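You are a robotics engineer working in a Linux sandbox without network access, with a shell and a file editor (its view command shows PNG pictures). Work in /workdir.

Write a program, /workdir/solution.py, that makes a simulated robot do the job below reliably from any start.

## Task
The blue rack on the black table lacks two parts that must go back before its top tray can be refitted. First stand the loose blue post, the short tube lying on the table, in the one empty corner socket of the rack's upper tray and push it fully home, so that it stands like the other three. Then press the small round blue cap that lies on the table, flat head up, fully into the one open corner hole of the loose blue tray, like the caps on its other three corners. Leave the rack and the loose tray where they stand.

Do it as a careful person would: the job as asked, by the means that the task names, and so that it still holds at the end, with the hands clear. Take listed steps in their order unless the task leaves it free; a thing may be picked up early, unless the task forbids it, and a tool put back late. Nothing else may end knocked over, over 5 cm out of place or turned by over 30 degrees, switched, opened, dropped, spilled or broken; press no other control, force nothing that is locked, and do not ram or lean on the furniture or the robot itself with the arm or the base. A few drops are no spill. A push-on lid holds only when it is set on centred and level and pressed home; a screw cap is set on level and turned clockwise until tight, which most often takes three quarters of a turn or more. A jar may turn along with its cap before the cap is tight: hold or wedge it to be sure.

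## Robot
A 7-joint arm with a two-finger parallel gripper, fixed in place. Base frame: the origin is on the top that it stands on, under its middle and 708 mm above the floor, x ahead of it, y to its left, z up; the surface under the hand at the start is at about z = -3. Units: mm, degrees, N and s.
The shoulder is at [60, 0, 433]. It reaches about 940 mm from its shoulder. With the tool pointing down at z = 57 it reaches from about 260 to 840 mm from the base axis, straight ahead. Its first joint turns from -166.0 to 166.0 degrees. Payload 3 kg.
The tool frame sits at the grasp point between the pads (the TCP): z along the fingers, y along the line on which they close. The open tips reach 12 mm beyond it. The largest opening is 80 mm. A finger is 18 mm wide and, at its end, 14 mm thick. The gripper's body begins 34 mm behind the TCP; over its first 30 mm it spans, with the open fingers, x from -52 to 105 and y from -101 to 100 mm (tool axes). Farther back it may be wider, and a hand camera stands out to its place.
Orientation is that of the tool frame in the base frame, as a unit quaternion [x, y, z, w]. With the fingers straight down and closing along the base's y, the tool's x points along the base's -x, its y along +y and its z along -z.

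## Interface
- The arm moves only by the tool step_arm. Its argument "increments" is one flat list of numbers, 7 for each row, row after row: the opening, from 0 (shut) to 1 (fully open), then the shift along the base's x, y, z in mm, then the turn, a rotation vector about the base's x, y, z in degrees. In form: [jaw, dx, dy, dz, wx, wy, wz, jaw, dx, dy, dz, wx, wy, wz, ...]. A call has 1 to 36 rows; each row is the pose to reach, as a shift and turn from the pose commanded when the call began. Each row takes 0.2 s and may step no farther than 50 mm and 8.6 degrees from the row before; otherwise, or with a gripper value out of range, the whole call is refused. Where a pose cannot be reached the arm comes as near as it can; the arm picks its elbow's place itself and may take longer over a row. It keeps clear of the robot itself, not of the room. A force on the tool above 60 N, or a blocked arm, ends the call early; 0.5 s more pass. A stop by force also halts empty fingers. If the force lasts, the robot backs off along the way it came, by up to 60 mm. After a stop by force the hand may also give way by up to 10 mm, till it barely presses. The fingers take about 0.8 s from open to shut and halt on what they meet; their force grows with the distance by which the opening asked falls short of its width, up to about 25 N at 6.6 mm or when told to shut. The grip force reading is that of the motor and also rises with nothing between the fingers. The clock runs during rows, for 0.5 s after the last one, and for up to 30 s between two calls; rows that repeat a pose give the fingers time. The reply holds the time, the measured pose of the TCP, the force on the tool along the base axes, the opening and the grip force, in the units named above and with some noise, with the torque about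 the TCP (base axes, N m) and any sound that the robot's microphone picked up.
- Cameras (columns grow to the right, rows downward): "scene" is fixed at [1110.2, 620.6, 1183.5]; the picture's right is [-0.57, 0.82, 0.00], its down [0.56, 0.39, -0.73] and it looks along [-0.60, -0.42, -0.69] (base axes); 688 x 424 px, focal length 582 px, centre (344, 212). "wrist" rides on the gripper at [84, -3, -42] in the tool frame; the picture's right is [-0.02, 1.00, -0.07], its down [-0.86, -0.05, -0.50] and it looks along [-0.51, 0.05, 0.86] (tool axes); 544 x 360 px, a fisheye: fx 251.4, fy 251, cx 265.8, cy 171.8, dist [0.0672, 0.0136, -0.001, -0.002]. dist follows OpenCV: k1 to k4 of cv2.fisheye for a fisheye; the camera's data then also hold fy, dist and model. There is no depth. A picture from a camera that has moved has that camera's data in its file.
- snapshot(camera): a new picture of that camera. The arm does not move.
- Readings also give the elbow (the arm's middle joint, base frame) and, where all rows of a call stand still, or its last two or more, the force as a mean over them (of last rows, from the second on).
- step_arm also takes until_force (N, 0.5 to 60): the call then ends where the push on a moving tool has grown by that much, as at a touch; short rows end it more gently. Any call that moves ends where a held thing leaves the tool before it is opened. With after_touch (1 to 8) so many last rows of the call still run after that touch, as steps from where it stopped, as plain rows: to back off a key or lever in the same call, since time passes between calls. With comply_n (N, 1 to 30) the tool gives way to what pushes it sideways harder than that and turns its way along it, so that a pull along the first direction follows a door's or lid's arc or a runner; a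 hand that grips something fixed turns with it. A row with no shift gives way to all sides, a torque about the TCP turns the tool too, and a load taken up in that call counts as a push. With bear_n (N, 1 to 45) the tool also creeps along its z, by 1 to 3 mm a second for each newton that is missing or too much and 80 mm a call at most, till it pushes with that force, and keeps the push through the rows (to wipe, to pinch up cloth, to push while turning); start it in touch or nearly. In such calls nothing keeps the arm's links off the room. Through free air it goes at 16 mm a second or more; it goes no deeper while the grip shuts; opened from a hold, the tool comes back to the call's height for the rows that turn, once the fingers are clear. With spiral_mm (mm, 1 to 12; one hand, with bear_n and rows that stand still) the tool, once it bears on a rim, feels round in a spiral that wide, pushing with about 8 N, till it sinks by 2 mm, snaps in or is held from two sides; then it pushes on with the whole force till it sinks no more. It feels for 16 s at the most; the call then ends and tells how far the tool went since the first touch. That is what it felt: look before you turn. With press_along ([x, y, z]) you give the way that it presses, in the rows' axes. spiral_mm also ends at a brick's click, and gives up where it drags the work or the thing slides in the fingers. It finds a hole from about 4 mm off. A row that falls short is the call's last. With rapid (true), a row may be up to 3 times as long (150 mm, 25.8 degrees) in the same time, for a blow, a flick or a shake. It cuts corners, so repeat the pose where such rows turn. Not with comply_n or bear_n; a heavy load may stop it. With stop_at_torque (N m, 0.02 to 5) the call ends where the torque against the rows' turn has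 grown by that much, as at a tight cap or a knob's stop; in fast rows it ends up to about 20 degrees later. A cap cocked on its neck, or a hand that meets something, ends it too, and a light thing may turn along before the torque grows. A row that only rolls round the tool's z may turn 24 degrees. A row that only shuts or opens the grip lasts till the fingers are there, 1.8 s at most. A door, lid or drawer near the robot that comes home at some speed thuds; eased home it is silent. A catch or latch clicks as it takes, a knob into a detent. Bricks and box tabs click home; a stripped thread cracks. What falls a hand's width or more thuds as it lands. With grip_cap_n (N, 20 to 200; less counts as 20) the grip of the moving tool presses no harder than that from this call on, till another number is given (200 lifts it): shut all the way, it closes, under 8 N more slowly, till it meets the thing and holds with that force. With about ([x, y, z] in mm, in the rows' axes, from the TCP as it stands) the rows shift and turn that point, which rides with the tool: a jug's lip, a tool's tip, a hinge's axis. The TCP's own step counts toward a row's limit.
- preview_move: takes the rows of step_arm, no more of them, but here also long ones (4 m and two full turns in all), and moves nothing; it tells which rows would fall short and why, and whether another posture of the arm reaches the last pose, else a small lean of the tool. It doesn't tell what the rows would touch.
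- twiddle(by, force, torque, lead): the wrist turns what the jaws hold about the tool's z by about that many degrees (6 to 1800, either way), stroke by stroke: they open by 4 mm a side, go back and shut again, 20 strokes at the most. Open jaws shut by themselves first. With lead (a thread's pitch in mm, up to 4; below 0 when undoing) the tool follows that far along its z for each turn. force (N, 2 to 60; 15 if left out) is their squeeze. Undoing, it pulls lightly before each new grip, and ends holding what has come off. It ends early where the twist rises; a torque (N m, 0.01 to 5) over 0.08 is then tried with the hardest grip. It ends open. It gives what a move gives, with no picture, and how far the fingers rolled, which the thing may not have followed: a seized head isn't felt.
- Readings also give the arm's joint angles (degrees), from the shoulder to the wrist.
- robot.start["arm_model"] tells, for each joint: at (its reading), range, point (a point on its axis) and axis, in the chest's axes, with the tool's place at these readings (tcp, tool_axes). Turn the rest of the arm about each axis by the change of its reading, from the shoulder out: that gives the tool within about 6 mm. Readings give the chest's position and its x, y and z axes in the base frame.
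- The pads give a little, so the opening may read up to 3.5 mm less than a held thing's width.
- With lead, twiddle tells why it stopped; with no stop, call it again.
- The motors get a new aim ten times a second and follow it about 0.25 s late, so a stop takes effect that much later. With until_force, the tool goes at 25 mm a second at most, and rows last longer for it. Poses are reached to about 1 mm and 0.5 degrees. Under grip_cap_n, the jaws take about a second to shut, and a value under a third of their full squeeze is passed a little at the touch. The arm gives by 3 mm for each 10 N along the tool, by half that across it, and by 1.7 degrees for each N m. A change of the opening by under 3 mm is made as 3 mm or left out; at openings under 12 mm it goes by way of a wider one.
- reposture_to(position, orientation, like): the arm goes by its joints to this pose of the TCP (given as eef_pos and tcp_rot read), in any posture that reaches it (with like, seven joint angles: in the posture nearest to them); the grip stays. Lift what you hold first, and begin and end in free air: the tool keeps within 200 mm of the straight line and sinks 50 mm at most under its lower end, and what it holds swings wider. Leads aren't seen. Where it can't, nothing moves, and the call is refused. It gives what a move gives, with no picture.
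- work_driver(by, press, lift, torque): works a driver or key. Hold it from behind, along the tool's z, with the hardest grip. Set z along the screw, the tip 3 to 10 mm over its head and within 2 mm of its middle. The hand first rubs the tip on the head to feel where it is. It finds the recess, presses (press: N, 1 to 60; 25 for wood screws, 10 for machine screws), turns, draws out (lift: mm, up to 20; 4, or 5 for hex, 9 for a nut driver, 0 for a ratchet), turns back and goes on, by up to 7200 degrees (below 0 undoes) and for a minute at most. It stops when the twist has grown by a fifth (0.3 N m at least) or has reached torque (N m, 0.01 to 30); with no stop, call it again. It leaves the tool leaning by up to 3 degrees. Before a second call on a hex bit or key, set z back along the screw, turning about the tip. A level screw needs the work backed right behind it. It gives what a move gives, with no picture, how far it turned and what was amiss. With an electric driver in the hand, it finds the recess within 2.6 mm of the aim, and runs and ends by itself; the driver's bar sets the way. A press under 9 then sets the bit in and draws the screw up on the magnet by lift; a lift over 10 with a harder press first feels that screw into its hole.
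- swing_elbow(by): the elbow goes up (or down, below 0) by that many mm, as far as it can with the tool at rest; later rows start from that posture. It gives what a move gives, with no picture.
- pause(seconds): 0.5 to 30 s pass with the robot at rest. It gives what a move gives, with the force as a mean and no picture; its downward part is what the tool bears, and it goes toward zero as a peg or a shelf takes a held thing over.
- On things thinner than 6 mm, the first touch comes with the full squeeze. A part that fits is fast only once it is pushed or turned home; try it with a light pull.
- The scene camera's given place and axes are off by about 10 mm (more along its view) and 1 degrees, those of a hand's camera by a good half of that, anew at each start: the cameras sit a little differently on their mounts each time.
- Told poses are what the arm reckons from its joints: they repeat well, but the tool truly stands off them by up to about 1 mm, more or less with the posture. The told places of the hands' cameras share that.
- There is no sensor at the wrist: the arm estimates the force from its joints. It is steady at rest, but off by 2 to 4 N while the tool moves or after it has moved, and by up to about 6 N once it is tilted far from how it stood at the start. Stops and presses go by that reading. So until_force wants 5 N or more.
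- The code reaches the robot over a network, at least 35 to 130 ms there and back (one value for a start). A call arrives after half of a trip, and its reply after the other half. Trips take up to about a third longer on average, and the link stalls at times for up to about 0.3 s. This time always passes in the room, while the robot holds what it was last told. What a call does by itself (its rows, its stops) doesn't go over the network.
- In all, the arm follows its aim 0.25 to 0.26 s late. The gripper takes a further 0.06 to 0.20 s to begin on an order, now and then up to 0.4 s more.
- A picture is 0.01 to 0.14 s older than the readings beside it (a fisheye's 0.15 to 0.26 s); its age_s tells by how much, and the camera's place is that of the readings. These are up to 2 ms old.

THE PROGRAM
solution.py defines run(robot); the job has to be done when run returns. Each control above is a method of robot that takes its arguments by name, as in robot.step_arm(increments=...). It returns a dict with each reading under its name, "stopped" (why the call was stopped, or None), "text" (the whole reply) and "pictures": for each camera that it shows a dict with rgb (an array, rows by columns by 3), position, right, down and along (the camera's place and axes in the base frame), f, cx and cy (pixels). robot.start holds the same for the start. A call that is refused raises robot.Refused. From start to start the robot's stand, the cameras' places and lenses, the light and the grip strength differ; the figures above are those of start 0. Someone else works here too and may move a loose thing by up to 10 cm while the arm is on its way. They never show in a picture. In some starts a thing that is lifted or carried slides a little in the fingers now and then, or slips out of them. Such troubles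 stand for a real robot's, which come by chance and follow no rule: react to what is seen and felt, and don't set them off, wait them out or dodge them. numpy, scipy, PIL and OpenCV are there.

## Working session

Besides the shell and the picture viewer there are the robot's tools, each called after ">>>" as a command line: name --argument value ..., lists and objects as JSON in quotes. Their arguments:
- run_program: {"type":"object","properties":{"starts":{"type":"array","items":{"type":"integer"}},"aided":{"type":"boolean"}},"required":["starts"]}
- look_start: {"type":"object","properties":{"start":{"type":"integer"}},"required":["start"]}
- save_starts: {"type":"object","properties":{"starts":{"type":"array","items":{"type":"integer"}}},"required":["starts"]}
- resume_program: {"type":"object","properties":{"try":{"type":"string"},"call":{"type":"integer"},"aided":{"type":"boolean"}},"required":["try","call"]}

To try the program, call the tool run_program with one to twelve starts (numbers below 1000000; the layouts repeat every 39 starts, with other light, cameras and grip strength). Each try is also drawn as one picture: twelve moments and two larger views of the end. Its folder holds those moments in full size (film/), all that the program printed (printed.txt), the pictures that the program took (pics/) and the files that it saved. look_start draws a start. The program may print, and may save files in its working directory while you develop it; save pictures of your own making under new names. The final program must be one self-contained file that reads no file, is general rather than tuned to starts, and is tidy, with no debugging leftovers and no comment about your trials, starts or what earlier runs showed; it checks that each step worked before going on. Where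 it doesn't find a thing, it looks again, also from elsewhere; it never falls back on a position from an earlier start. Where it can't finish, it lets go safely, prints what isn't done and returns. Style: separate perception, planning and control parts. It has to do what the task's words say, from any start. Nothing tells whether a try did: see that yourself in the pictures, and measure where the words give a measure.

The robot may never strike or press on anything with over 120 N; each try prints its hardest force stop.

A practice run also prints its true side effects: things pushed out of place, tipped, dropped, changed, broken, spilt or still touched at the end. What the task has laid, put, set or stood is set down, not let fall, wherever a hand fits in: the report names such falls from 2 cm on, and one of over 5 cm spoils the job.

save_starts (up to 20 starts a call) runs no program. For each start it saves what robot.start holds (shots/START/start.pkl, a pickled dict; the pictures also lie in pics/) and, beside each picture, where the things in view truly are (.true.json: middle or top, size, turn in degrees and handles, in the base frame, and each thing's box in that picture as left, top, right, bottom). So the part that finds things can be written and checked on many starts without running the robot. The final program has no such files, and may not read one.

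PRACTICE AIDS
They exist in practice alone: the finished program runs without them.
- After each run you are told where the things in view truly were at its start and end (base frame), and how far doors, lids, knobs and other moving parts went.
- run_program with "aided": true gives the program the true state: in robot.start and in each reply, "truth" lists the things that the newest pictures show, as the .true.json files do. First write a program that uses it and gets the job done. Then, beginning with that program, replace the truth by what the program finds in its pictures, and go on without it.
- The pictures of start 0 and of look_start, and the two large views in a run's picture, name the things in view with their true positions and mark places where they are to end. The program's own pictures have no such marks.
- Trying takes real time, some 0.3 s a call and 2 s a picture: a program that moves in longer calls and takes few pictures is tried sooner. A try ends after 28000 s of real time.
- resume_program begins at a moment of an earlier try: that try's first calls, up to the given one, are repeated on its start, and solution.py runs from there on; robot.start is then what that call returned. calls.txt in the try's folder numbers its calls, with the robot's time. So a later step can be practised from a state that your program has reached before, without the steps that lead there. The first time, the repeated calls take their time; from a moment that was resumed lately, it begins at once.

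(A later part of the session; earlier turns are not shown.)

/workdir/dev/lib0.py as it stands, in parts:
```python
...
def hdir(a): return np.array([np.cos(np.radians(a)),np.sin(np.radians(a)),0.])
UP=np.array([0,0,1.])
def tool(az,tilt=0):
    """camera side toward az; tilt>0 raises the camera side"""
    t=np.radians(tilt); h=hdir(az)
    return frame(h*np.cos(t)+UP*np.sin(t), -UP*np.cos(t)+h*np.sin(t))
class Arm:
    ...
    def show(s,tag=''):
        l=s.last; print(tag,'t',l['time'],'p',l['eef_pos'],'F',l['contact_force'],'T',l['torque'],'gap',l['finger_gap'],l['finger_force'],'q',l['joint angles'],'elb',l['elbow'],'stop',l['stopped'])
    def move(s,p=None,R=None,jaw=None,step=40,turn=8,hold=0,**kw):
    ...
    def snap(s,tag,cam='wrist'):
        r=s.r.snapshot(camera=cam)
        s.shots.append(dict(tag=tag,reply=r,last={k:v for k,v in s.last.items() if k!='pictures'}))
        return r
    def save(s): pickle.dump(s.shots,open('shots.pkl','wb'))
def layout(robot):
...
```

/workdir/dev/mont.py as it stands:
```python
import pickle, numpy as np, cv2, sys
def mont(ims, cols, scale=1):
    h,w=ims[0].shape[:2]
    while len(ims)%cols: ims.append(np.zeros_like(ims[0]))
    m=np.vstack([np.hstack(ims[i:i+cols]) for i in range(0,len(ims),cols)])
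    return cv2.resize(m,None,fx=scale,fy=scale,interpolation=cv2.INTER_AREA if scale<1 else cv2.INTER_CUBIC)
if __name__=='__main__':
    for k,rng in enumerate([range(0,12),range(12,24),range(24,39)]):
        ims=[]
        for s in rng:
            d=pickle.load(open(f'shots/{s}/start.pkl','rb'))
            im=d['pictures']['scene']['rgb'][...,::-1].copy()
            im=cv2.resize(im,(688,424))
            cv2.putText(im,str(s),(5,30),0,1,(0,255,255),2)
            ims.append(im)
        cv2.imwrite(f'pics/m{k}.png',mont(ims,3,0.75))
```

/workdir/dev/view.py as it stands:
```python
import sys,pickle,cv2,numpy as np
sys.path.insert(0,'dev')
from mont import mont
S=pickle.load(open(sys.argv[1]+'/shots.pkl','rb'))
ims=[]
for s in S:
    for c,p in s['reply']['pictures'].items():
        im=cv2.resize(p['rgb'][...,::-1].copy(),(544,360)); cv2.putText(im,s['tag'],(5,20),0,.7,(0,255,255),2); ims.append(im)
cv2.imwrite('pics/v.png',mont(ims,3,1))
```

View /workdir/pics/v.png

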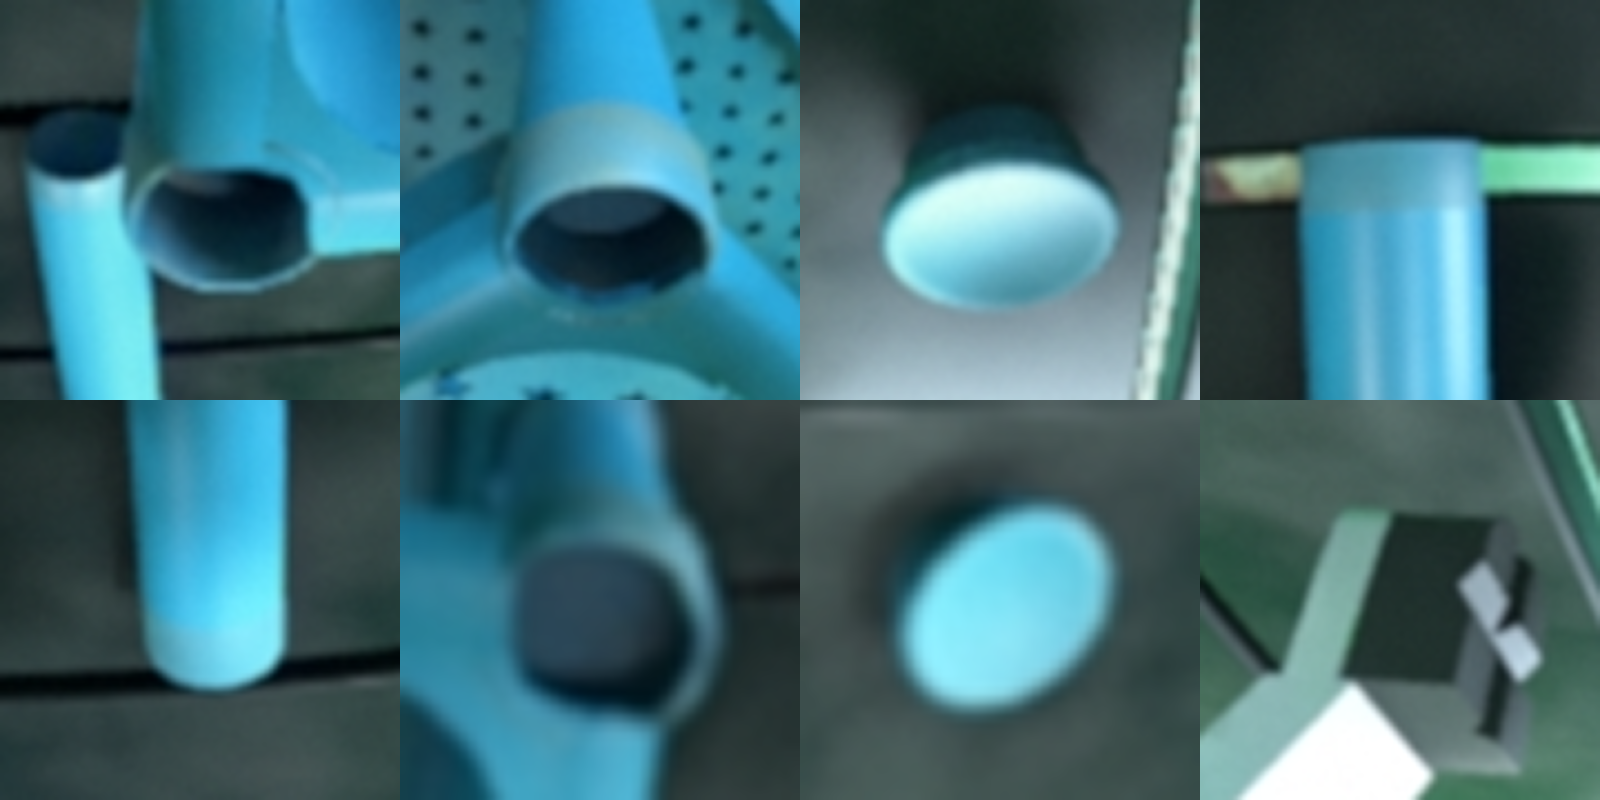

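```bash
cd /workdir; cat > dev/e2.py <<'E'
def run(robot):
    a=Arm(robot); yaw,W=layout(robot)
    a.move(W(100,250,420)); a.show()
    Rg=tool(yaw-90,15)
    a.move(W(120,277,16)-Rg[:,2]*80,Rg,jaw=0.55); a.show('pre')
    a.move(W(120,277,20),Rg,step=20); a.show('near')
    r=a.move(W(120,277,5),Rg,step=2,until_force=6); a.show('touch'); print(r['text'])
    a.move(a.p+UP*2.5,Rg); a.show('up');a.snap('open')
    a.move(jaw=0); a.show('shut'); a.snap('shut')
    a.move(a.p+UP*150); a.show('lift'); a.snap('lift')
    a.move(W(40,350,390),tool(yaw-135,15)); a.show('high')
    Rs=tool(yaw-135,-75)
    a.move(W(79,462,370),Rs); a.show('side'); a.snap('side')
    h=hdir(yaw-135)
    a.move(W(79,462,238+83+12)+h*6,Rs); a.show('side'); a.snap('side12')
    a.move(W(79,462,238+83+5)+h*6,Rs); a.show('side'); a.snap('side5'); a.snap('sc','scene')
    a.save()
E
cat dev/lib0.py dev/e2.py > solution.py
```

```text
(no output)
```

>>> run_program --starts '[0]' --aided true

```text
start 0: the program ran to its end; ended at 18 s after 18 calls; force stops 0; side effects: blue post5 is still touched; picture: runs/004_start0/film.png
truly, at the start (base frame, mm): blue middle tray middle [462.0, -224.0, 200.0], turned -150.0 degrees; blue top tray middle [245.0, 364.0, 32.0], turned -141.0 degrees; blue corner cap middle [415.0, 309.0, 64.0], turned -141.0 degrees; blue corner cap middle [427.0, 139.0, 2.0], turned -141.0 degrees; blue corner cap middle [227.0, 543.0, 64.0], turned -141.0 degrees; blue post middle [313.0, 89.0, 7.0], turned -141.0 degrees
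truly, at the end (base frame, mm): blue middle tray middle [462.0, -224.0, 200.0], turned -150.0 degrees; blue top tray middle [245.0, 364.0, 32.0], turned -141.0 degrees; blue post middle [473.0, -50.0, 303.0], turned 163.0 degrees; blue post middle [302.0, -142.0, 284.0], turned -150.0 degrees; blue post middle [472.0, -45.0, 116.0], turned -150.0 degrees; blue post middle [302.0, -142.0, 116.0], turned -150.0 degrees; blue post middle [621.0, -305.0, 284.0], turned -150.0 degrees; short black post middle [234.0, -227.0, 169.0], turned -138.0 degrees; blue bottom tray middle [462.0, -224.0, 32.0], turned -150.0 degrees; long black post middle [234.0, -227.0, 486.0], turned -138.0 degrees; blue post middle [451.0, -402.0, 284.0], turned -150.0 degrees; blue post middle [621.0, -305.0, 116.0], turned -150.0 degrees; blue corner cap middle [427.0, 139.0, 2.0], turned -141.0 degrees; black middle tray middle [277.0, -389.0, 310.0], turned -138.0 degrees; short black post middle [434.0, -446.0, 169.0], turned -138.0 degrees; blue corner cap middle [415.0, 309.0, 64.0], turned -141.0 degrees
0, 163.1, -7.5, 67.2, 28.6] elb [-97.0, -111.0, 697.0] stop None
pre t 4.4 p [338.4, 56.4, 90.4] F [0.4, 1.0, -0.4] T [-0.14, 0.08, -0.12] gap 44.2 0.2 q [32.1, 22.2, -13.2, 158.1, 75.0, 19.9, -4.3] elb [234.0, 86.9, 695.1] stop None
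near t 5.8 p [325.0, 73.4, 17.1] F [1.5, 0.2, 0.4] T [0.07, 0.18, 0.06] gap 44.2 0.1 q [31.1, 38.9, -7.3, 148.0, 98.6, 19.4, -23.5] elb [290.2, 125.9, 628.0] stop None
touch t 7.6 p [325.1, 73.0, 10.8] F [0.7, 0.0, -0.5] T [0.07, 0.13, 0.01] gap 44.2 0.2 q [30.9, 40.2, -7.2, 147.1, 99.8, 19.6, -24.3] elb [294.0, 127.9, 622.2] stop stopped in row 6: the force on the tool changed by as much as was asked; the commanded pose now lies on the row's line, as far along as the tool got
time: 7.6
eef_pos: [325.1, 73.0, 10.8]
tcp_rot: [0.431, 0.893, 0.057, -0.117]
contact_force: [0.7, 0.0, -0.5]
torque: [0.07, 0.13, 0.01]
finger_gap: 44.2
finger_force: 0.2
joint angles: [30.9, 40.2, -7.2, 147.1, 99.8, 19.6, -24.3]
elbow: [294.0, 127.9, 622.2]
joints allow a turn about the tool's z of: [230.0, -190.0]
chest position: [-0.1, 0.0, 432.9]
chest axes: [[1.0, 0.0, 0.0], [0.0, 1.0, 0.0], [0.0, 0.0, 1.0]]
stopped in row 6: the force on the tool changed by as much as was asked; the commanded pose now lies on the row's line, as far along as the tool got
up t 8.4 p [325.2, 73.1, 13.5] F [-0.1, 0.2, 0.4] T [-0.01, 0.04, -0.1] gap 44.2 0.1 q [31.0, 39.6, -7.2, 147.5, 99.0, 19.5, -24.0] elb [292.1, 127.2, 624.1] stop None
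shut t 9.7 p [325.2, 73.1, 13.5] F [-0.2, 0.1, 0.2] T [0.0, 0.06, -0.09] gap 18.6 25.6 q [31.0, 39.6, -7.2, 147.5, 99.0, 19.5, -24.0] elb [292.1, 127.2, 624.1] stop None
lift t 11.2 p [325.5, 72.6, 163.6] F [0.6, 0.4, -1.8] T [-0.1, 0.14, -0.11] gap 18.6 25.3 q [36.9, 0.4, -20.3, 169.9, 42.8, 20.9, 26.0] elb [140.9, 25.0, 748.9] stop None
high t 13.4 p [433.4, 67.1, 387.2] F [0.9, 0.9, -1.0] T [0.0, 0.01, -0.09] gap 18.2 25.3 q [15.7, -28.5, -10.7, 154.9, 12.1, 50.9, 94.7] elb [-12.3, -36.0, 748.9] stop None
side t 16.4 p [473.4, -45.7, 366.8] F [-1.5, -2.4, -0.5] T [-0.26, 0.0, 0.15] gap 18.2 24.9 q [-75.8, -49.7, 92.3, 142.3, -24.8, 62.2, 118.8] elb [79.9, 255.9, 635.1] stop None
side t 17.3 p [474.3, -38.9, 329.4] F [-1.7, -2.8, 0.2] T [-0.12, -0.03, 0.16] gap 18.2 25.3 q [-79.2, -54.7, 98.7, 141.7, -18.8, 59.7, 118.5] elb [90.0, 276.0, 605.9] stop None
side t 18.2 p [473.5, -39.5, 323.7] F [-0.2, -2.5, -0.2] T [-0.14, -0.01, -0.02] gap 18.2 24.4 q [-79.4, -56.4, 99.4, 141.9, -16.8, 58.7, 117.7] elb [89.9, 280.9, 597.1] stop None
```

```bash
cd /workdir; python3 dev/view.py $(ls -d runs/* | tail -1)
```

```text
(no output)
```

View /workdir/pics/v.png

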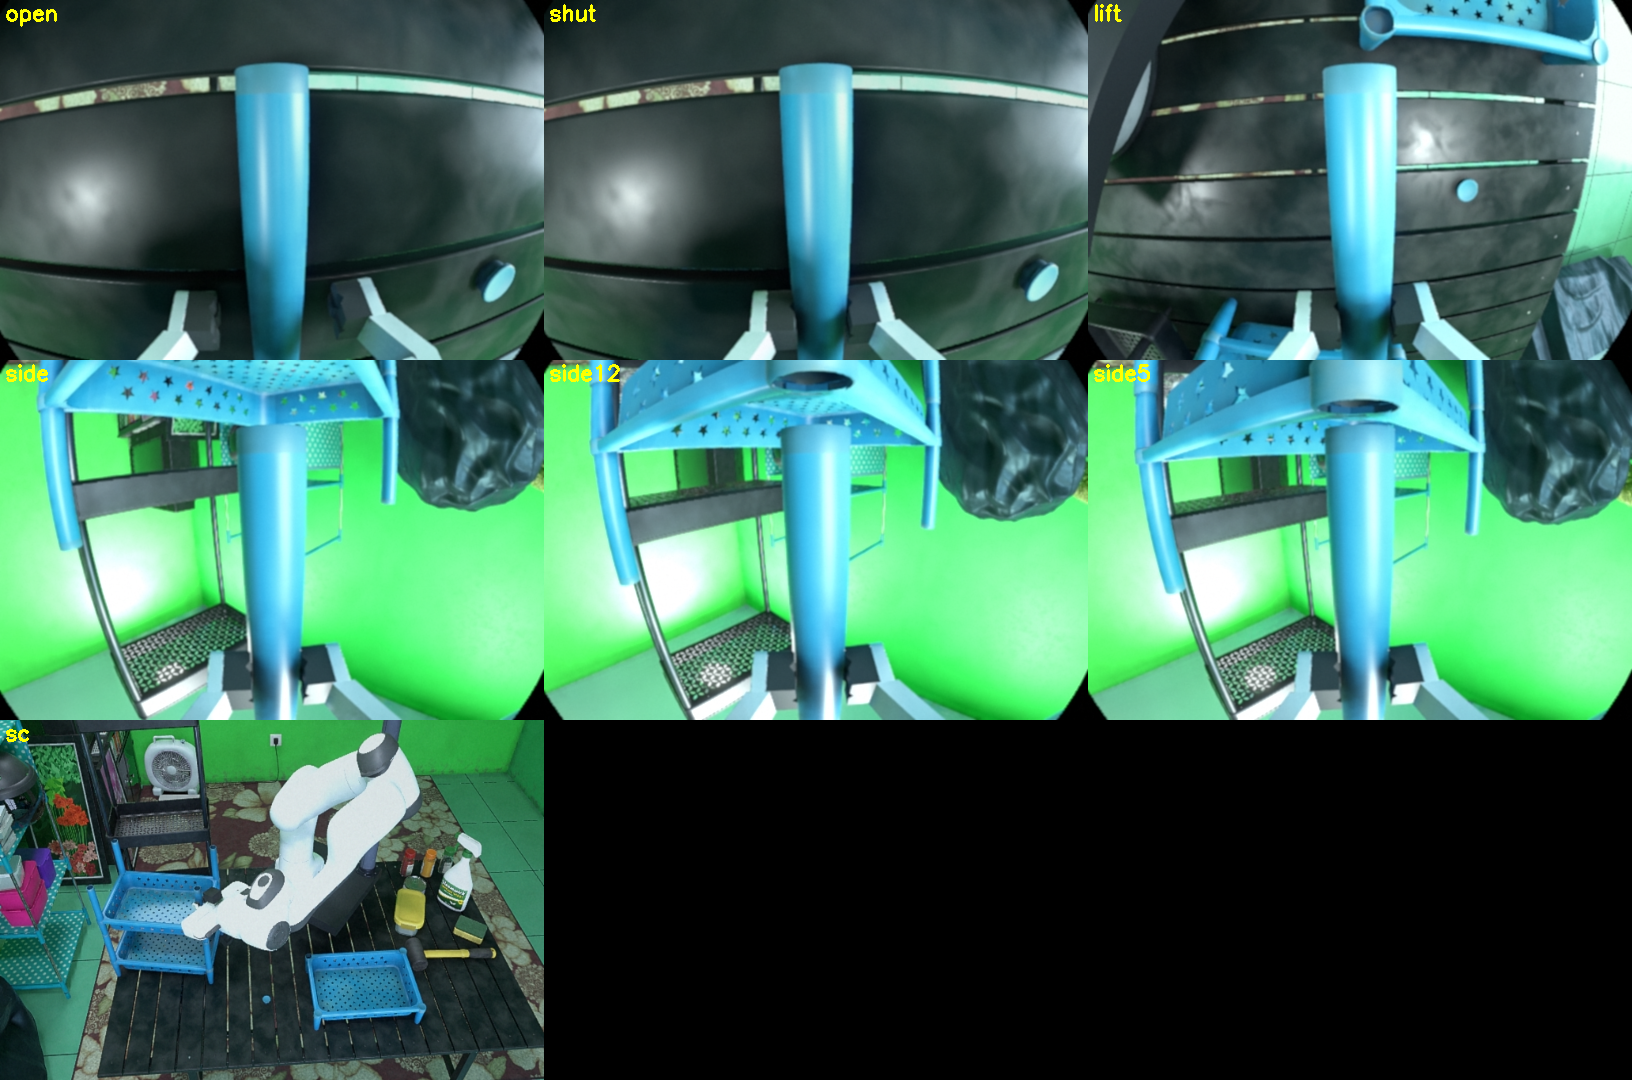

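```bash
cd /workdir; cat > dev/e3.py <<'E'
def run(robot):
    a=Arm(robot); a.jaw=0
    a.last=robot.pause(seconds=0.5); a.show('start')
    r=a.move(a.p-UP*22,step=1.5,until_force=8,hold=0); a.show('touch'); a.snap('touch')
    for i in range(6):
        a.last=robot.step_arm(increments=[0,0,0,-1,0,0,0,0,0,0,-2,0,0,0,0,0,0,-3,0,0,0]+[0,0,0,-3,0,0,0]*3); a.show('push'); print(a.last['text'].split('chest axes')[1][50:])
    a.snap('pushed')
    a.save()
E
cat dev/lib0.py dev/e3.py > solution.py; tail -4 runs/004_start0/calls.txt
cat > dev/kin.py <<'E'
import numpy as np, pickle, json
from scipy.spatial.transform import Rotation as Rot
from scipy.optimize import least_squares
class Kin:
    def __init__(s,start):
        m=start['arm_model']; c=np.array(start['chest position'])
        s.q0=np.array(m['at']); s.rng=np.array(m['range']); s.pt=np.array(m['point'])+c; s.ax=np.array(m['axis']); s.ax/=np.linalg.norm(s.ax,axis=1)[:,None]
        s.tcp=np.array(m['tcp'])+c; s.R=np.array(m['tool_axes']).T
    def fk(s,q):
        R=np.eye(3); t=np.zeros(3); pts=[]
        Rs=Rot.from_rotvec(s.ax*np.radians(q-s.q0)[:,None]).as_matrix()
        for Ri,p in zip(Rs,s.pt):
            pts.append(R@p+t); t=R@(p-Ri@p)+t; R=R@Ri
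        return R@s.tcp+t,R@s.R,np.array(pts)
    def ik(s,p,R,q,ez=None):
        def f(x):
            pp,RR,pts=s.fk(x)
            return np.r_[pp-p,5*Rot.from_matrix(RR@R.T).as_rotvec(degrees=True),(0.1*(pts[3,2]-ez) if ez else 0)]
        r=least_squares(f,q); return r.x,r.cost,s.fk(r.x)[2]
E
cat > /tmp/a.py <<'E'
import sys; sys.path.insert(0,'dev')
from kin import *; from lib0 import *
np.set_printoptions(suppress=True,precision=0,linewidth=200)
class Rb: pass
for s in (0,17,18):
    d=pickle.load(open(f'shots/{s}/start.pkl','rb')); d['truth']=json.load(open(f'shots/{s}/pics/000_scene.true.json'))['things']
    rb=Rb(); rb.start=d; yaw,W=layout(rb); K=Kin(d)
    if s==0: print(K.fk(np.array([-79.4, -56.4, 99.4, 141.9, -16.8, 58.7, 117.7]))[0])
    for az in (-90,-110,-135):
        for ez in (720,640,540):
            q,c,pts=K.ik(W(79,462,320),tool(yaw+az,-75),np.array([-79.4, -56.4, 99.4, 141.9, -16.8, 58.7, 117.7]),ez)
            print(s,az,ez,q,round(c,2),pts[3],pts[4])
E
python3 /tmp/a.py
```

```text
15 17.4 s snapshot
16 18.2 s step_arm
17 18.3 s snapshot
18 18.4 s snapshot
[473. -40. 323.]
0 -90 720 [-61. -29.  76. 161. -97.  41. 159.] 0.0 [ 64. 156. 720.] [337.  74. 450.]
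0 -90 640 [-67. -51.  83. 160. -90.  20. 162.] 0.0 [ 44. 252. 640.] [340.  76. 451.]
0 -90 540 [-69. -71.  85. 162. -75.   1. 155.] 0.0 [ 32. 307. 540.] [332.  71. 447.]
0 -110 720 [-71. -25.  90. 153. -70.  55. 147.] 0.0 [ 95. 152. 720.] [369. 110. 442.]
0 -110 640 [-70. -49.  90. 156. -49.  36. 134.] 0.0 [ 55. 253. 640.] [354. 108. 430.]
0 -110 540 [-68. -69.  96. 159. -14.  25. 110.] 0.0 [ 23. 306. 540.] [333. 110. 400.]
0 -135 720 [-110.  -17.  128.  138.  -53.   80.  146.] 0.0 [169. 111. 720.] [444. 140. 441.]
0 -135 640 [-83. -46. 102. 141. -28.  61. 127.] 0.0 [112. 247. 640.] [424. 147. 422.]
0 -135 540 [-78. -68. 100. 143.  -4.  56. 108.] 0.0 [ 78. 308. 540.] [411. 155. 397.]
17 -90 720 [-104.  -19.  115.  141. -105.   47.  156.] 0.0 [165. 116. 720.] [446.  91. 447.]
17 -90 640 [-90. -47.  97. 139. -95.  21. 161.] 0.0 [140. 240. 640.] [452.  96. 450.]
17 -90 540 [-87. -70.  92. 139. -82.   1. 160.] 0.0 [129. 301. 540.] [451.  95. 449.]
17 -110 720 [-162.  -15.  180.  132.  -88.   74.  146.] 0.03 [213.  49. 718.] [477. 133. 440.]
17 -110 640 [-93. -45. 105. 135. -57.  38. 135.] 0.0 [150. 236. 640.] [465. 130. 430.]
17 -110 540 [-86. -68. 100. 139. -23.  24. 113.] 0.0 [120. 303. 540.] [444. 129. 402.]
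17 -135 720 [-159.  -25.  178.  116.  -65.   90.  143.] 6.51 [256.  72. 684.] [546. 171. 438.]
17 -135 640 [-109.  -42.  122.  119.  -40.   68.  130.] 0.0 [205. 207. 640.] [531. 175. 424.]
17 -135 540 [-95. -66. 105. 121. -11.  57. 110.] 0.0 [166. 290. 540.] [516. 182. 398.]
18 -90 720 [-41. -32.  64. 169. -92.  42. 158.] 0.0 [  5. 146. 720.] [282.  88. 448.]
18 -90 640 [-51. -53.  77. 170. -83.  21. 156.] 0.0 [-27. 237. 640.] [281.  87. 447.]
18 -90 540 [-53. -72.  85. 174. -56.   4. 139.] 0.0 [-52. 288. 540.] [261.  75. 434.]
18 -110 720 [-51. -28.  79. 161. -64.  55. 147.] 0.0 [ 40. 155. 720.] [315. 127. 440.]
18 -110 640 [-55. -50.  86. 164. -43.  37. 133.] 0.0 [-10. 243. 640.] [298. 124. 427.]
18 -110 540 [-54. -69.  96. 167.  -8.  29. 108.] 0.0 [-49. 289. 540.] [278. 125. 396.]
18 -135 720 [-79. -22. 104. 147. -46.  75. 144.] 0.0 [113. 147. 720.] [386. 159. 439.]
18 -135 640 [-70. -47.  97. 150. -24.  61. 127.] 0.0 [ 54. 253. 640.] [367. 166. 420.]
18 -135 540 [-66. -68.  98. 151.  -1.  57. 108.] 0.0 [ 14. 305. 540.] [355. 173. 396.]
```

>>> resume_program --try "runs/004_start0" --call 16 --aided true

```text
start 0: the program ran to its end; ended at 32 s after 10 calls; force stops 0; side effects: blue post5 is still touched; picture: runs/005_start0/film.png
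truly, at the start (base frame, mm): blue middle tray middle [462.0, -224.0, 200.0], turned -150.0 degrees; blue top tray middle [245.0, 364.0, 32.0], turned -141.0 degrees; blue corner cap middle [415.0, 309.0, 64.0], turned -141.0 degrees; blue corner cap middle [427.0, 139.0, 2.0], turned -141.0 degrees; blue corner cap middle [227.0, 543.0, 64.0], turned -141.0 degrees; blue post middle [313.0, 89.0, 7.0], turned -141.0 degrees
truly, at the end (base frame, mm): blue middle tray middle [462.0, -225.0, 200.0], turned -150.0 degrees; blue top tray middle [245.0, 364.0, 32.0], turned -141.0 degrees; blue post middle [474.0, -49.0, 297.0], turned 163.0 degrees; blue post middle [472.0, -46.0, 115.0], turned -150.0 degrees; blue post middle [302.0, -143.0, 284.0], turned -150.0 degrees; blue post middle [302.0, -143.0, 116.0], turned -150.0 degrees; blue post middle [621.0, -307.0, 284.0], turned -150.0 degrees; blue bottom tray middle [462.0, -224.0, 32.0], turned -150.0 degrees; short black post middle [234.0, -227.0, 169.0], turned -138.0 degrees; long black post middle [234.0, -227.0, 486.0], turned -138.0 degrees; blue corner cap middle [427.0, 139.0, 2.0], turned -141.0 degrees; blue post middle [621.0, -306.0, 116.0], turned -150.0 degrees; blue post middle [451.0, -404.0, 284.0], turned -150.0 degrees; black middle tray middle [277.0, -389.0, 310.0], turned -138.0 degrees; blue corner cap middle [415.0, 309.0, 64.0], turned -141.0 degrees; short black post middle [434.0, -446.0, 169.0], turned -138.0 degrees
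start t 19.3 p [473.6, -39.3, 323.5] F [-0.2, -2.9, -0.5] T [-0.18, 0.01, -0.03] gap 18.2 25.2 q [-79.4, -56.4, 99.4, 141.9, -16.8, 58.8, 117.7] elb [89.9, 281.0, 597.1] stop None
touch t 21.2 p [473.9, -39.2, 318.7] F [-0.9, -1.2, 0.3] T [-0.19, -0.09, 0.07] gap 18.2 25.0 q [-78.5, -63.5, 99.7, 142.1, -8.8, 57.0, 111.9] elb [81.9, 298.9, 562.1] stop stopped in row 6: the force on the tool changed by as much as was asked; the commanded pose now lies on the row's line, as far along as the tool got
push t 23.1 p [474.0, -39.1, 318.4] F [-0.4, -1.5, 11.4] T [-0.24, 0.05, 0.03] gap 18.2 25.6 q [-77.6, -68.5, 99.7, 142.1, -3.3, 56.7, 107.5] elb [75.0, 310.0, 536.0] stop None
0.0, 1.0]]
push t 24.9 p [473.9, -38.8, 318.2] F [-0.4, -1.6, 22.6] T [-0.31, 0.11, 0.09] gap 18.2 25.3 q [-76.8, -73.3, 99.8, 142.0, 2.0, 56.8, 103.4] elb [69.1, 317.0, 510.2] stop None
0.0, 1.0]]
push t 26.7 p [474.4, -38.3, 317.7] F [0.0, -1.8, 33.3] T [-0.5, 0.18, 0.07] gap 18.2 25.0 q [-76.3, -76.7, 99.9, 141.8, 5.4, 57.1, 100.7] elb [64.9, 321.0, 492.0] stop None
05, 0.0001, 1.0]]
push t 28.5 p [474.6, -38.4, 317.6] F [-0.1, -1.1, 41.4] T [-0.47, 0.12, 0.07] gap 18.2 25.1 q [-76.3, -76.7, 100.0, 141.7, 5.4, 57.1, 100.8] elb [66.1, 321.1, 492.1] stop None
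06, 0.0001, 1.0]]
push t 30.3 p [474.9, -38.3, 314.3] F [-1.2, -0.4, 42.6] T [-0.34, 0.06, 0.14] gap 18.2 24.8 q [-76.6, -76.8, 100.4, 141.6, 5.7, 57.0, 101.1] elb [67.0, 321.0, 491.0] stop None
06, 0.0001, 1.0]]
push t 32.0 p [474.9, -38.4, 311.0] F [-1.0, 0.4, 39.2] T [-0.51, 0.07, 0.17] gap 18.2 25.1 q [-76.7, -76.8, 100.9, 141.5, 5.9, 56.9, 101.4] elb [67.2, 322.0, 489.9] stop None
06, 0.0001, 1.0]]
```

```bash
cd /workdir; cat > dev/e3.py <<'E'
def run(robot):
    a=Arm(robot); a.jaw=0
    a.last=robot.pause(seconds=0.5); p0=a.p
    def brief(t): print(t,a.last['time'],a.last['eef_pos'],a.last['contact_force'],a.last['torque'],a.last['finger_gap'],a.last['text'].split(']]\n')[-1][-250:] if 'spir' in t else '')
    a.move(p0+[0,2,-3],hold=3)
    a.last=robot.step_arm(increments=[0,0,0,0,0,0,0]*3,bear_n=25,spiral_mm=5,press_along=[0,0,-1]); brief('spiral'); print(a.last['text'][-500:]); a.snap('sp')
    for i in range(4):
        a.last=robot.step_arm(increments=[0,0,0,-1,0,0,0,0,0,0,-2,0,0,0,0,0,0,-3,0,0,0]+[0,0,0,-3,0,0,0]*3); brief('push')
    a.snap('pushed')
    a.save()
E
cat dev/lib0.py dev/e3.py > solution.py
```

```text
(no output)
```

>>> resume_program --try "runs/004_start0" --call 16 --aided true

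```text
start 0: the program ran to its end; ended at 46 s after 9 calls; force stops 0; side effects: blue post5 is still touched; picture: runs/006_start0/film.png
truly, at the start (base frame, mm): blue middle tray middle [462.0, -224.0, 200.0], turned -150.0 degrees; blue top tray middle [245.0, 364.0, 32.0], turned -141.0 degrees; blue corner cap middle [415.0, 309.0, 64.0], turned -141.0 degrees; blue corner cap middle [427.0, 139.0, 2.0], turned -141.0 degrees; blue corner cap middle [227.0, 543.0, 64.0], turned -141.0 degrees; blue post middle [313.0, 89.0, 7.0], turned -141.0 degrees
truly, at the end (base frame, mm): blue middle tray middle [461.0, -226.0, 200.0], turned -151.0 degrees; blue top tray middle [245.0, 364.0, 32.0], turned -141.0 degrees; blue post middle [474.0, -52.0, 297.0], turned 163.0 degrees; blue post middle [473.0, -46.0, 116.0], turned -151.0 degrees; blue post middle [302.0, -143.0, 284.0], turned -151.0 degrees; blue post middle [302.0, -142.0, 116.0], turned -151.0 degrees; blue post middle [619.0, -309.0, 284.0], turned -151.0 degrees; blue bottom tray middle [461.0, -223.0, 32.0], turned -151.0 degrees; short black post middle [234.0, -227.0, 169.0], turned -138.0 degrees; long black post middle [234.0, -227.0, 486.0], turned -138.0 degrees; blue post middle [619.0, -308.0, 116.0], turned -151.0 degrees; blue corner cap middle [427.0, 139.0, 2.0], turned -141.0 degrees; blue post middle [448.0, -404.0, 284.0], turned -151.0 degrees; black middle tray middle [277.0, -389.0, 310.0], turned -138.0 degrees; short black post middle [434.0, -446.0, 169.0], turned -138.0 degrees; blue corner cap middle [415.0, 309.0, 64.0], turned -141.0 degrees
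spiral 38.1 [474.3, -42.6, 318.5] [0.0, -0.8, 7.3] [-0.19, 0.06, 0.03] 18.2 6.2]
elbow: [90.0, 288.0, 584.0]
joints allow a turn about the tool's z of: [30.0, -350.0]
the tool went since the first touch: [0.5, -5.0, 0.1]
chest position: [-0.1, 0.0, 432.9]
chest axes: [[1.0, 0.0, 0.0001], [0.0, 1.0, 0.0], [-0.0001, 0.0, 1.0]]
os: [474.3, -42.6, 318.5]
tcp_rot: [0.589, 0.53, -0.453, 0.408]
contact_force: [0.0, -0.8, 7.3]
mean force: [-0.63, -2.22, 7.85]
torque: [-0.19, 0.06, 0.03]
finger_gap: 18.2
finger_force: 25.6
joint angles: [-79.6, -59.0, 99.9, 142.1, -14.2, 57.3, 116.2]
elbow: [90.0, 288.0, 584.0]
joints allow a turn about the tool's z of: [30.0, -350.0]
the tool went since the first touch: [0.5, -5.0, 0.1]
chest position: [-0.1, 0.0, 432.9]
chest axes: [[1.0, 0.0, 0.0001], [0.0, 1.0, 0.0], [-0.0001, 0.0, 1.0]]
push 40.0 [474.2, -42.0, 318.5] [-0.5, -0.5, 14.3] [-0.29, 0.03, 0.15] 18.2 
push 41.8 [474.7, -41.7, 318.3] [-0.1, 0.6, 25.3] [-0.47, 0.16, 0.06] 18.2 
push 43.6 [475.0, -41.6, 317.8] [-0.2, 1.6, 36.2] [-0.6, 0.19, 0.11] 18.2 
push 45.4 [475.5, -41.8, 314.9] [-0.3, 1.6, 38.5] [-0.67, 0.15, 0.12] 18.2
```

```bash
cd /workdir; cat > dev/tr.py <<'E'
import sys,pickle,numpy as np
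from scipy.spatial.transform import Rotation as Rot
for run in sys.argv[1:]:
  for s in pickle.load(open(run+'/shots.pkl','rb')):
    p=np.array(s['last']['eef_pos']); R=Rot.from_quat(s['last']['tcp_rot']).as_matrix()
    c=[t for t in s['reply']['truth'] if t['name'] in('blue post','blue corner cap')]
    t=min(c,key=lambda t:np.linalg.norm(p-t['centre']))
    print(s['tag'],p,t['name'],t['centre'],t['yaw'],t['tilt'],t['foot_top_z'],'in tool',(R.T@(t['centre']-p)).round(1))
E
python3 dev/tr.py runs/004_start0 runs/005_start0 runs/006_start0; python3 dev/view.py runs/006_start0
```

```text
open [325.2  73.1  13.5] blue post [313.0, 89.0, 7.0] -141.0 90 [-3.0, 16.0] in tool [17.6  0.6 11.5]
shut [325.2  73.1  13.5] blue post [312.0, 89.0, 7.0] -141.0 90 [-3.0, 16.0] in tool [18.3 -0.2 11.7]
lift [325.5  72.6 163.6] blue post [313.0, 89.0, 157.0] -141.0 90 [147.0, 166.0] in tool [18.2  0.6 11.7]
side [473.4 -45.7 366.8] blue post [473.0, -56.0, 346.0] 163.0 178 [283.0, 409.0] in tool [17.4  0.6 15.4]
side12 [474.3 -38.9 329.4] blue post [473.0, -50.0, 309.0] 163.0 179 [246.0, 372.0] in tool [16.8 -0.  16.1]
side5 [473.5 -39.5 323.7] blue post [473.0, -50.0, 303.0] 163.0 179 [239.0, 366.0] in tool [17.3  0.7 15.5]
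sc [473.5 -39.5 323.7] blue post [473.0, -50.0, 303.0] 163.0 179 [239.0, 366.0] in tool [17.3  0.7 15.5]
touch [473.9 -39.2 318.7] blue post [473.0, -50.0, 298.0] 163.0 179 [235.0, 361.0] in tool [17.2  0.3 15.8]
pushed [474.9 -38.4 311. ] blue post [474.0, -49.0, 297.0] 163.0 179 [234.0, 360.0] in tool [11.   0.2 13.7]
sp [474.3 -42.6 318.5] blue post [473.0, -53.0, 298.0] 163.0 179 [235.0, 361.0] in tool [17.1 -0.2 15.4]
pushed [475.5 -41.8 314.9] blue post [474.0, -52.0, 297.0] 163.0 180 [234.0, 360.0] in tool [14.9 -0.4 14.3]
```

View /workdir/pics/v.png

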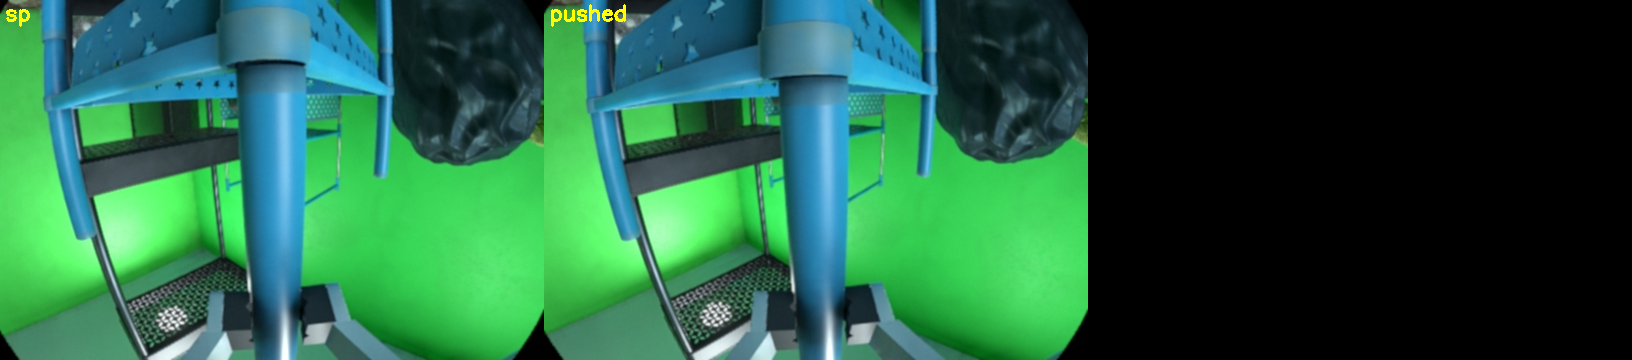

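```bash
cd /workdir; cat > dev/e3.py <<'E'
def run(robot):
    a=Arm(robot); a.jaw=0
    a.last=robot.pause(seconds=0.5); p0=a.p; R0=a.R
    out=[]
    for dx,dy in [(-1,y) for y in (2,3,3.7,4.4,5,5.6,6.3,7,8)]+[(x,5) for x in (-3.5,-2.7,-2,-1.5,-.5,0,.7,1.5)]:
        a.move(p0+[dx,dy,-2],R0,hold=1); a.move(p0+[dx,dy,-2],R0,hold=1); q=a.p
        a.move(a.p-UP*7,step=1,until_force=6)
        print((q-p0).round(1)[:2],'->',(a.p-p0).round(1),a.last['contact_force'],bool(a.last['stopped']))
        a.move([*a.p[:2],p0[2]-1])
    a.snap('end'); a.save()
E
cat dev/lib0.py dev/e3.py > solution.py
```

```text
(no output)
```

>>> resume_program --try "runs/004_start0" --call 16 --aided true

```text
start 0: the program ran to its end; ended at 101 s after 70 calls; force stops 0; side effects: blue post5 is still touched; picture: runs/007_start0/film.png
truly, at the start (base frame, mm): blue middle tray middle [462.0, -224.0, 200.0], turned -150.0 degrees; blue top tray middle [245.0, 364.0, 32.0], turned -141.0 degrees; blue corner cap middle [415.0, 309.0, 64.0], turned -141.0 degrees; blue corner cap middle [427.0, 139.0, 2.0], turned -141.0 degrees; blue corner cap middle [227.0, 543.0, 64.0], turned -141.0 degrees; blue post middle [313.0, 89.0, 7.0], turned -141.0 degrees
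truly, at the end (base frame, mm): blue middle tray middle [462.0, -222.0, 203.0], turned -150.0 degrees; blue top tray middle [245.0, 364.0, 32.0], turned -141.0 degrees; blue post middle [473.0, -45.0, 301.0], turned 163.0 degrees; blue post middle [474.0, -42.0, 122.0], turned -150.0 degrees; blue post middle [303.0, -141.0, 289.0], turned -150.0 degrees; blue post middle [303.0, -139.0, 121.0], turned -150.0 degrees; blue post middle [622.0, -305.0, 286.0], turned -150.0 degrees; blue bottom tray middle [463.0, -220.0, 35.0], turned -150.0 degrees; short black post middle [234.0, -227.0, 169.0], turned -138.0 degrees; long black post middle [234.0, -227.0, 486.0], turned -138.0 degrees; blue corner cap middle [427.0, 139.0, 2.0], turned -141.0 degrees; blue post middle [622.0, -303.0, 118.0], turned -150.0 degrees; blue post middle [451.0, -402.0, 284.0], turned -150.0 degrees; black middle tray middle [277.0, -389.0, 310.0], turned -138.0 degrees; blue corner cap middle [415.0, 309.0, 64.0], turned -141.0 degrees; short black post middle [434.0, -446.0, 169.0], turned -138.0 degrees
[-0.2  2. ] -> [-0.4  1.9 -4.7] [-0.1, -1.6, 1.9] True
[-1.2  3.1] -> [-1.   3.4 -8.4] [-0.5, -1.8, 2.5] False
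[-0.7  3.9] -> [-1.4  4.5 -7.8] [0.3, -0.7, 1.0] False
[-0.9  4.8] -> [-1.6  5.1 -7.9] [-1.6, -1.4, -1.0] False
[-0.9  5.3] -> [-0.7  6.1 -8. ] [0.9, -1.5, -1.2] False
[-1.   5.4] -> [-0.7  5.7 -7.9] [-1.0, -2.0, 0.7] False
[-0.9  6.7] -> [-0.4  6.6 -8. ] [0.0, -2.3, 2.8] False
[-1.   7.3] -> [-0.8  7.5 -7.8] [-0.2, -1.9, 2.2] False
[-0.7  8.4] -> [-0.4  8.2 -8. ] [0.0, -1.1, 3.2] False
[-3.   4.4] -> [-3.   4.8 -7.7] [-0.5, -1.4, -0.1] False
[-2.3  4.8] -> [-2.5  5.6 -7.7] [-0.8, -2.3, 2.7] False
[-1.9  5. ] -> [-1.7  5.6 -7.8] [0.4, -0.2, 1.0] False
[-1.8  4.6] -> [-1.6  4.6 -8. ] [0.7, -2.4, 3.8] False
[-0.8  4.8] -> [-0.5  5.6 -7.9] [-1.1, -1.8, 2.2] False
[-0.4  5.4] -> [-0.2  5.5 -7.8] [-1.1, -0.6, 2.5] False
[0.7 5.5] -> [ 0.8  5.6 -8. ] [0.1, -1.2, 2.3] False
[1.5 4.6] -> [ 1.8  5.4 -8.2] [-1.3, -0.6, 2.4] False
```

```bash
cd /workdir; cat > dev/e3.py <<'E'
def run(robot):
    a=Arm(robot); a.jaw=0
    a.last=robot.pause(seconds=0.5); p0=a.p; R0=a.R
    def brief(t): print(t,a.last['time'],a.last['eef_pos'],a.last.get('mean force',a.last['contact_force']),a.last['finger_gap'],bool(a.last['stopped']))
    a.move(p0+[-1,4,-2],R0,hold=1);a.move(p0+[-1,4,-2],R0,hold=1); brief('at'); a.snap('aligned')
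    for i in range(10):
        a.last=robot.step_arm(increments=[0,0,0,-1,0,0,0,0,0,0,-2,0,0,0,0,0,0,-3,0,0,0]+[0,0,0,-3,0,0,0]*2); brief('push')
    a.snap('pushed')
    a.last=robot.step_arm(increments=[0,0,0,5,0,0,0,0,0,0,9,0,0,0]); brief('relax')
    a.move(jaw=0.6); brief('open')
    a.move(a.p-R0[:,2]*60); a.snap('back')
    yaw=-141.0; o=np.array([245,364,-3.]); W=lambda x,y,z:o+x*hdir(yaw)+y*hdir(yaw+90)+z*UP
    a.move(W(0,330,420),tool(yaw-45,0)); a.show()
    Rc=tool(yaw-45,0)
    a.move([427,139,40],Rc,jaw=.5); a.show(); a.snap('cap')
    a.move([427,139,0],Rc,step=2,until_force=6); brief('table'); z=a.p[2]
    a.move([427,139,z+4.5],Rc,hold=1); a.snap('cap0'); a.move(jaw=0); brief('shut'); a.snap('cap1')
    a.move(a.p+UP*110); brief('lift'); a.snap('cap2')
    a.move(W(98,150,110),Rc); a.show(); a.snap('hole')
    a.move(W(98,150,92),Rc,hold=1);a.move(W(98,150,92),Rc,hold=1); a.show(); a.snap('hole2')
    a.move(a.p-UP*16,step=1,until_force=6); brief('touch'); a.snap('touch')
    for i in range(5):
        a.last=robot.step_arm(increments=[0,0,0,-1,0,0,0,0,0,0,-2,0,0,0]+[0,0,0,-2,0,0,0]*2); brief('push')
    a.snap('pushed')
    a.save()
E
cat dev/lib0.py dev/e3.py > solution.py
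```

```text
(no output)
```

>>> resume_program --try "runs/004_start0" --call 16 --aided true

```text
start 0: the program ran to its end; ended at 71 s after 42 calls; force stops 4, the hardest at 67 N; side effects: blue tray3 is still touched; blue cap3 is still touched; picture: runs/008_start0/film.png
truly, at the start (base frame, mm): blue middle tray middle [462.0, -224.0, 200.0], turned -150.0 degrees; blue top tray middle [245.0, 364.0, 32.0], turned -141.0 degrees; blue corner cap middle [415.0, 309.0, 64.0], turned -141.0 degrees; blue corner cap middle [427.0, 139.0, 2.0], turned -141.0 degrees; blue corner cap middle [227.0, 543.0, 64.0], turned -141.0 degrees; blue post middle [313.0, 89.0, 7.0], turned -141.0 degrees
truly, at the end (base frame, mm): blue middle tray middle [462.0, -224.0, 200.0], turned -150.0 degrees; blue top tray middle [244.0, 361.0, 31.0], turned -141.0 degrees; blue corner cap middle [262.0, 183.0, 63.0], turned -141.0 degrees; blue corner cap middle [415.0, 305.0, 63.0], turned -141.0 degrees; blue corner cap middle [74.0, 417.0, 63.0], turned -141.0 degrees; blue post middle [472.0, -45.0, 116.0], turned -150.0 degrees; blue post middle [302.0, -142.0, 116.0], turned -150.0 degrees; blue corner cap middle [227.0, 539.0, 63.0], turned -141.0 degrees; blue post middle [472.0, -45.0, 284.0], turned 163.0 degrees; blue post middle [302.0, -142.0, 284.0], turned -150.0 degrees; rubber mallet middle [-56.0, 546.0, 24.0], turned -51.0 degrees; short black post middle [234.0, -227.0, 169.0], turned -138.0 degrees; lid middle [-125.0, 363.0, 56.0], turned -161.0 degrees; parts box middle [-125.0, 363.0, 27.0], turned -161.0 degrees
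at 21.3 [472.5, -35.5, 321.7] [-0.6, -2.6, -1.0] 18.2 False
push 23.0 [473.0, -35.6, 318.3] [0.07, -2.94, 0.04] 18.2 False
push 24.6 [473.0, -35.2, 315.7] [-0.52, -2.76, 3.56] 18.2 False
push 26.2 [472.8, -35.4, 312.7] [-0.75, -2.16, 4.8] 18.2 False
push 27.8 [472.8, -35.3, 310.2] [-0.58, -2.94, 5.86] 18.2 False
push 29.4 [472.7, -35.5, 307.6] [-0.2, -2.95, 6.61] 18.2 False
push 31.0 [472.8, -35.4, 304.7] [-0.86, -1.76, 6.31] 18.2 False
push 32.6 [473.0, -35.0, 304.2] [-1.01, -1.89, 16.21] 18.2 False
push 34.2 [473.0, -34.8, 304.1] [-1.05, -1.66, 27.09] 18.2 False
push 35.8 [472.9, -34.6, 303.8] [-0.15, -1.27, 37.69] 18.2 False
push 37.4 [473.1, -34.6, 301.9] [-1.12, -0.73, 41.24] 18.2 False
relax 38.5 [472.7, -34.8, 302.3] [-1.5, -2.3, 8.6] 18.2 False
open 39.9 [472.6, -34.8, 302.4] [-1.93, -2.82, 0.56] 48.3 False
 t 44.4 p [453.0, 107.5, 416.9] F [-0.8, 0.3, -1.3] T [-0.01, -0.11, -0.16] gap 48.3 0.0 q [-21.7, -28.7, 34.8, 144.6, 17.9, 60.8, 6.6] elb [-8.1, 78.0, 743.1] stop None
 t 47.0 p [426.6, 138.6, 39.8] F [-0.6, 0.1, 0.0] T [0.0, -0.05, -0.08] gap 40.3 0.2 q [8.9, 38.1, 0.2, 142.0, -61.2, -0.2, 76.4] elb [316.9, 40.8, 630.8] stop None
table 51.2 [426.9, 139.4, 9.0] [0.7, -0.1, 0.0] 40.3 True
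shut 53.5 [427.4, 138.3, 13.6] [0.86, -0.11, -1.31] 21.8 False
lift 54.8 [426.4, 139.3, 123.9] [0.5, 0.4, -1.3] 21.8 False
 t 57.2 p [263.8, 185.1, 106.3] F [1.1, 0.1, -0.2] T [0.05, 0.06, -0.08] gap 21.8 25.2 q [64.9, 25.9, -36.7, 162.6, -76.0, -15.9, 112.4] elb [188.2, 158.1, 688.0] stop None
 t 59.2 p [262.6, 185.7, 89.1] F [-0.5, 0.5, -1.4] T [0.0, -0.16, -0.11] gap 21.8 24.5 q [68.8, 31.3, -37.2, 163.4, -63.5, -20.2, 104.3] elb [185.9, 187.0, 669.0] stop None
touch 63.1 [262.9, 185.1, 77.9] [2.0, 0.7, -0.9] 21.8 True
push 65.6 [262.7, 184.6, 77.7] [1.72, -1.11, 5.28] 21.8 True
push 67.0 [262.3, 184.4, 76.8] [0.48, -0.6, 3.26] 21.8 False
push 67.7 [262.7, 184.3, 77.5] [0.3, 0.0, -1.4] 21.8 True
push 69.3 [262.3, 183.5, 77.4] [0.14, -1.79, 6.17] 21.8 True
push 70.8 [262.3, 182.7, 77.7] [-0.16, -2.56, 8.35] 21.8 True
```

```bash
cd /workdir; R=$(ls -d runs/* | tail -1); head -8 $R/printed.txt; python3 dev/view.py $R; python3 dev/tr.py $R
```

```text
at 21.3 [472.5, -35.5, 321.7] [-0.6, -2.6, -1.0] 18.2 False
push 23.0 [473.0, -35.6, 318.3] [0.07, -2.94, 0.04] 18.2 False
push 24.6 [473.0, -35.2, 315.7] [-0.52, -2.76, 3.56] 18.2 False
push 26.2 [472.8, -35.4, 312.7] [-0.75, -2.16, 4.8] 18.2 False
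push 27.8 [472.8, -35.3, 310.2] [-0.58, -2.94, 5.86] 18.2 False
push 29.4 [472.7, -35.5, 307.6] [-0.2, -2.95, 6.61] 18.2 False
push 31.0 [472.8, -35.4, 304.7] [-0.86, -1.76, 6.31] 18.2 False
push 32.6 [473.0, -35.0, 304.2] [-1.01, -1.89, 16.21] 18.2 False
aligned [472.5 -35.5 321.7] blue post [471.0, -46.0, 301.0] 163.0 179 [238.0, 364.0] in tool [17.3 -0.3 15.6]
pushed [473.1 -34.6 301.9] blue post [472.0, -45.0, 283.0] 163.0 180 [220.0, 346.0] in tool [15.8 -0.2 14.7]
back [479.1  22.2 316. ] blue post [472.0, -45.0, 284.0] 163.0 180 [221.0, 347.0] in tool [13.5 -0.6 73.5]
cap [426.6 138.6  39.8] blue corner cap [427.0, 139.0, 2.0] -141.0 0 [-3.0, 7.0] in tool [-0.4  0.2 37.8]
cap0 [426.9 139.6  13.6] blue corner cap [427.0, 139.0, 2.0] -141.0 0 [-3.0, 7.0] in tool [-0.1 -0.5 11.6]
cap1 [427.4 138.3  13.6] blue corner cap [427.0, 138.0, 2.0] -141.0 0 [-3.0, 7.0] in tool [ 0.3 -0.4 11.6]
cap2 [426.4 139.3 123.9] blue corner cap [426.0, 139.0, 112.0] -141.0 0 [107.0, 117.0] in tool [ 0.3 -0.3 11.9]
hole [263.8 185.1 106.3] blue corner cap [263.0, 185.0, 92.0] -141.0 0 [86.0, 97.0] in tool [ 0.8 -0.2 14.3]
hole2 [262.6 185.7  89.1] blue corner cap [262.0, 186.0, 74.0] -141.0 0 [69.0, 80.0] in tool [ 0.7  0.3 15.1]
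touch [262.9 185.1  77.9] blue corner cap [262.0, 185.0, 63.0] -141.0 0 [58.0, 68.0] in tool [ 0.9 -0.2 14.9]
pushed [262.3 182.7  77.7] blue corner cap [262.0, 183.0, 63.0] -141.0 0 [57.0, 68.0] in tool [ 0.4  0.3 14.7]
```

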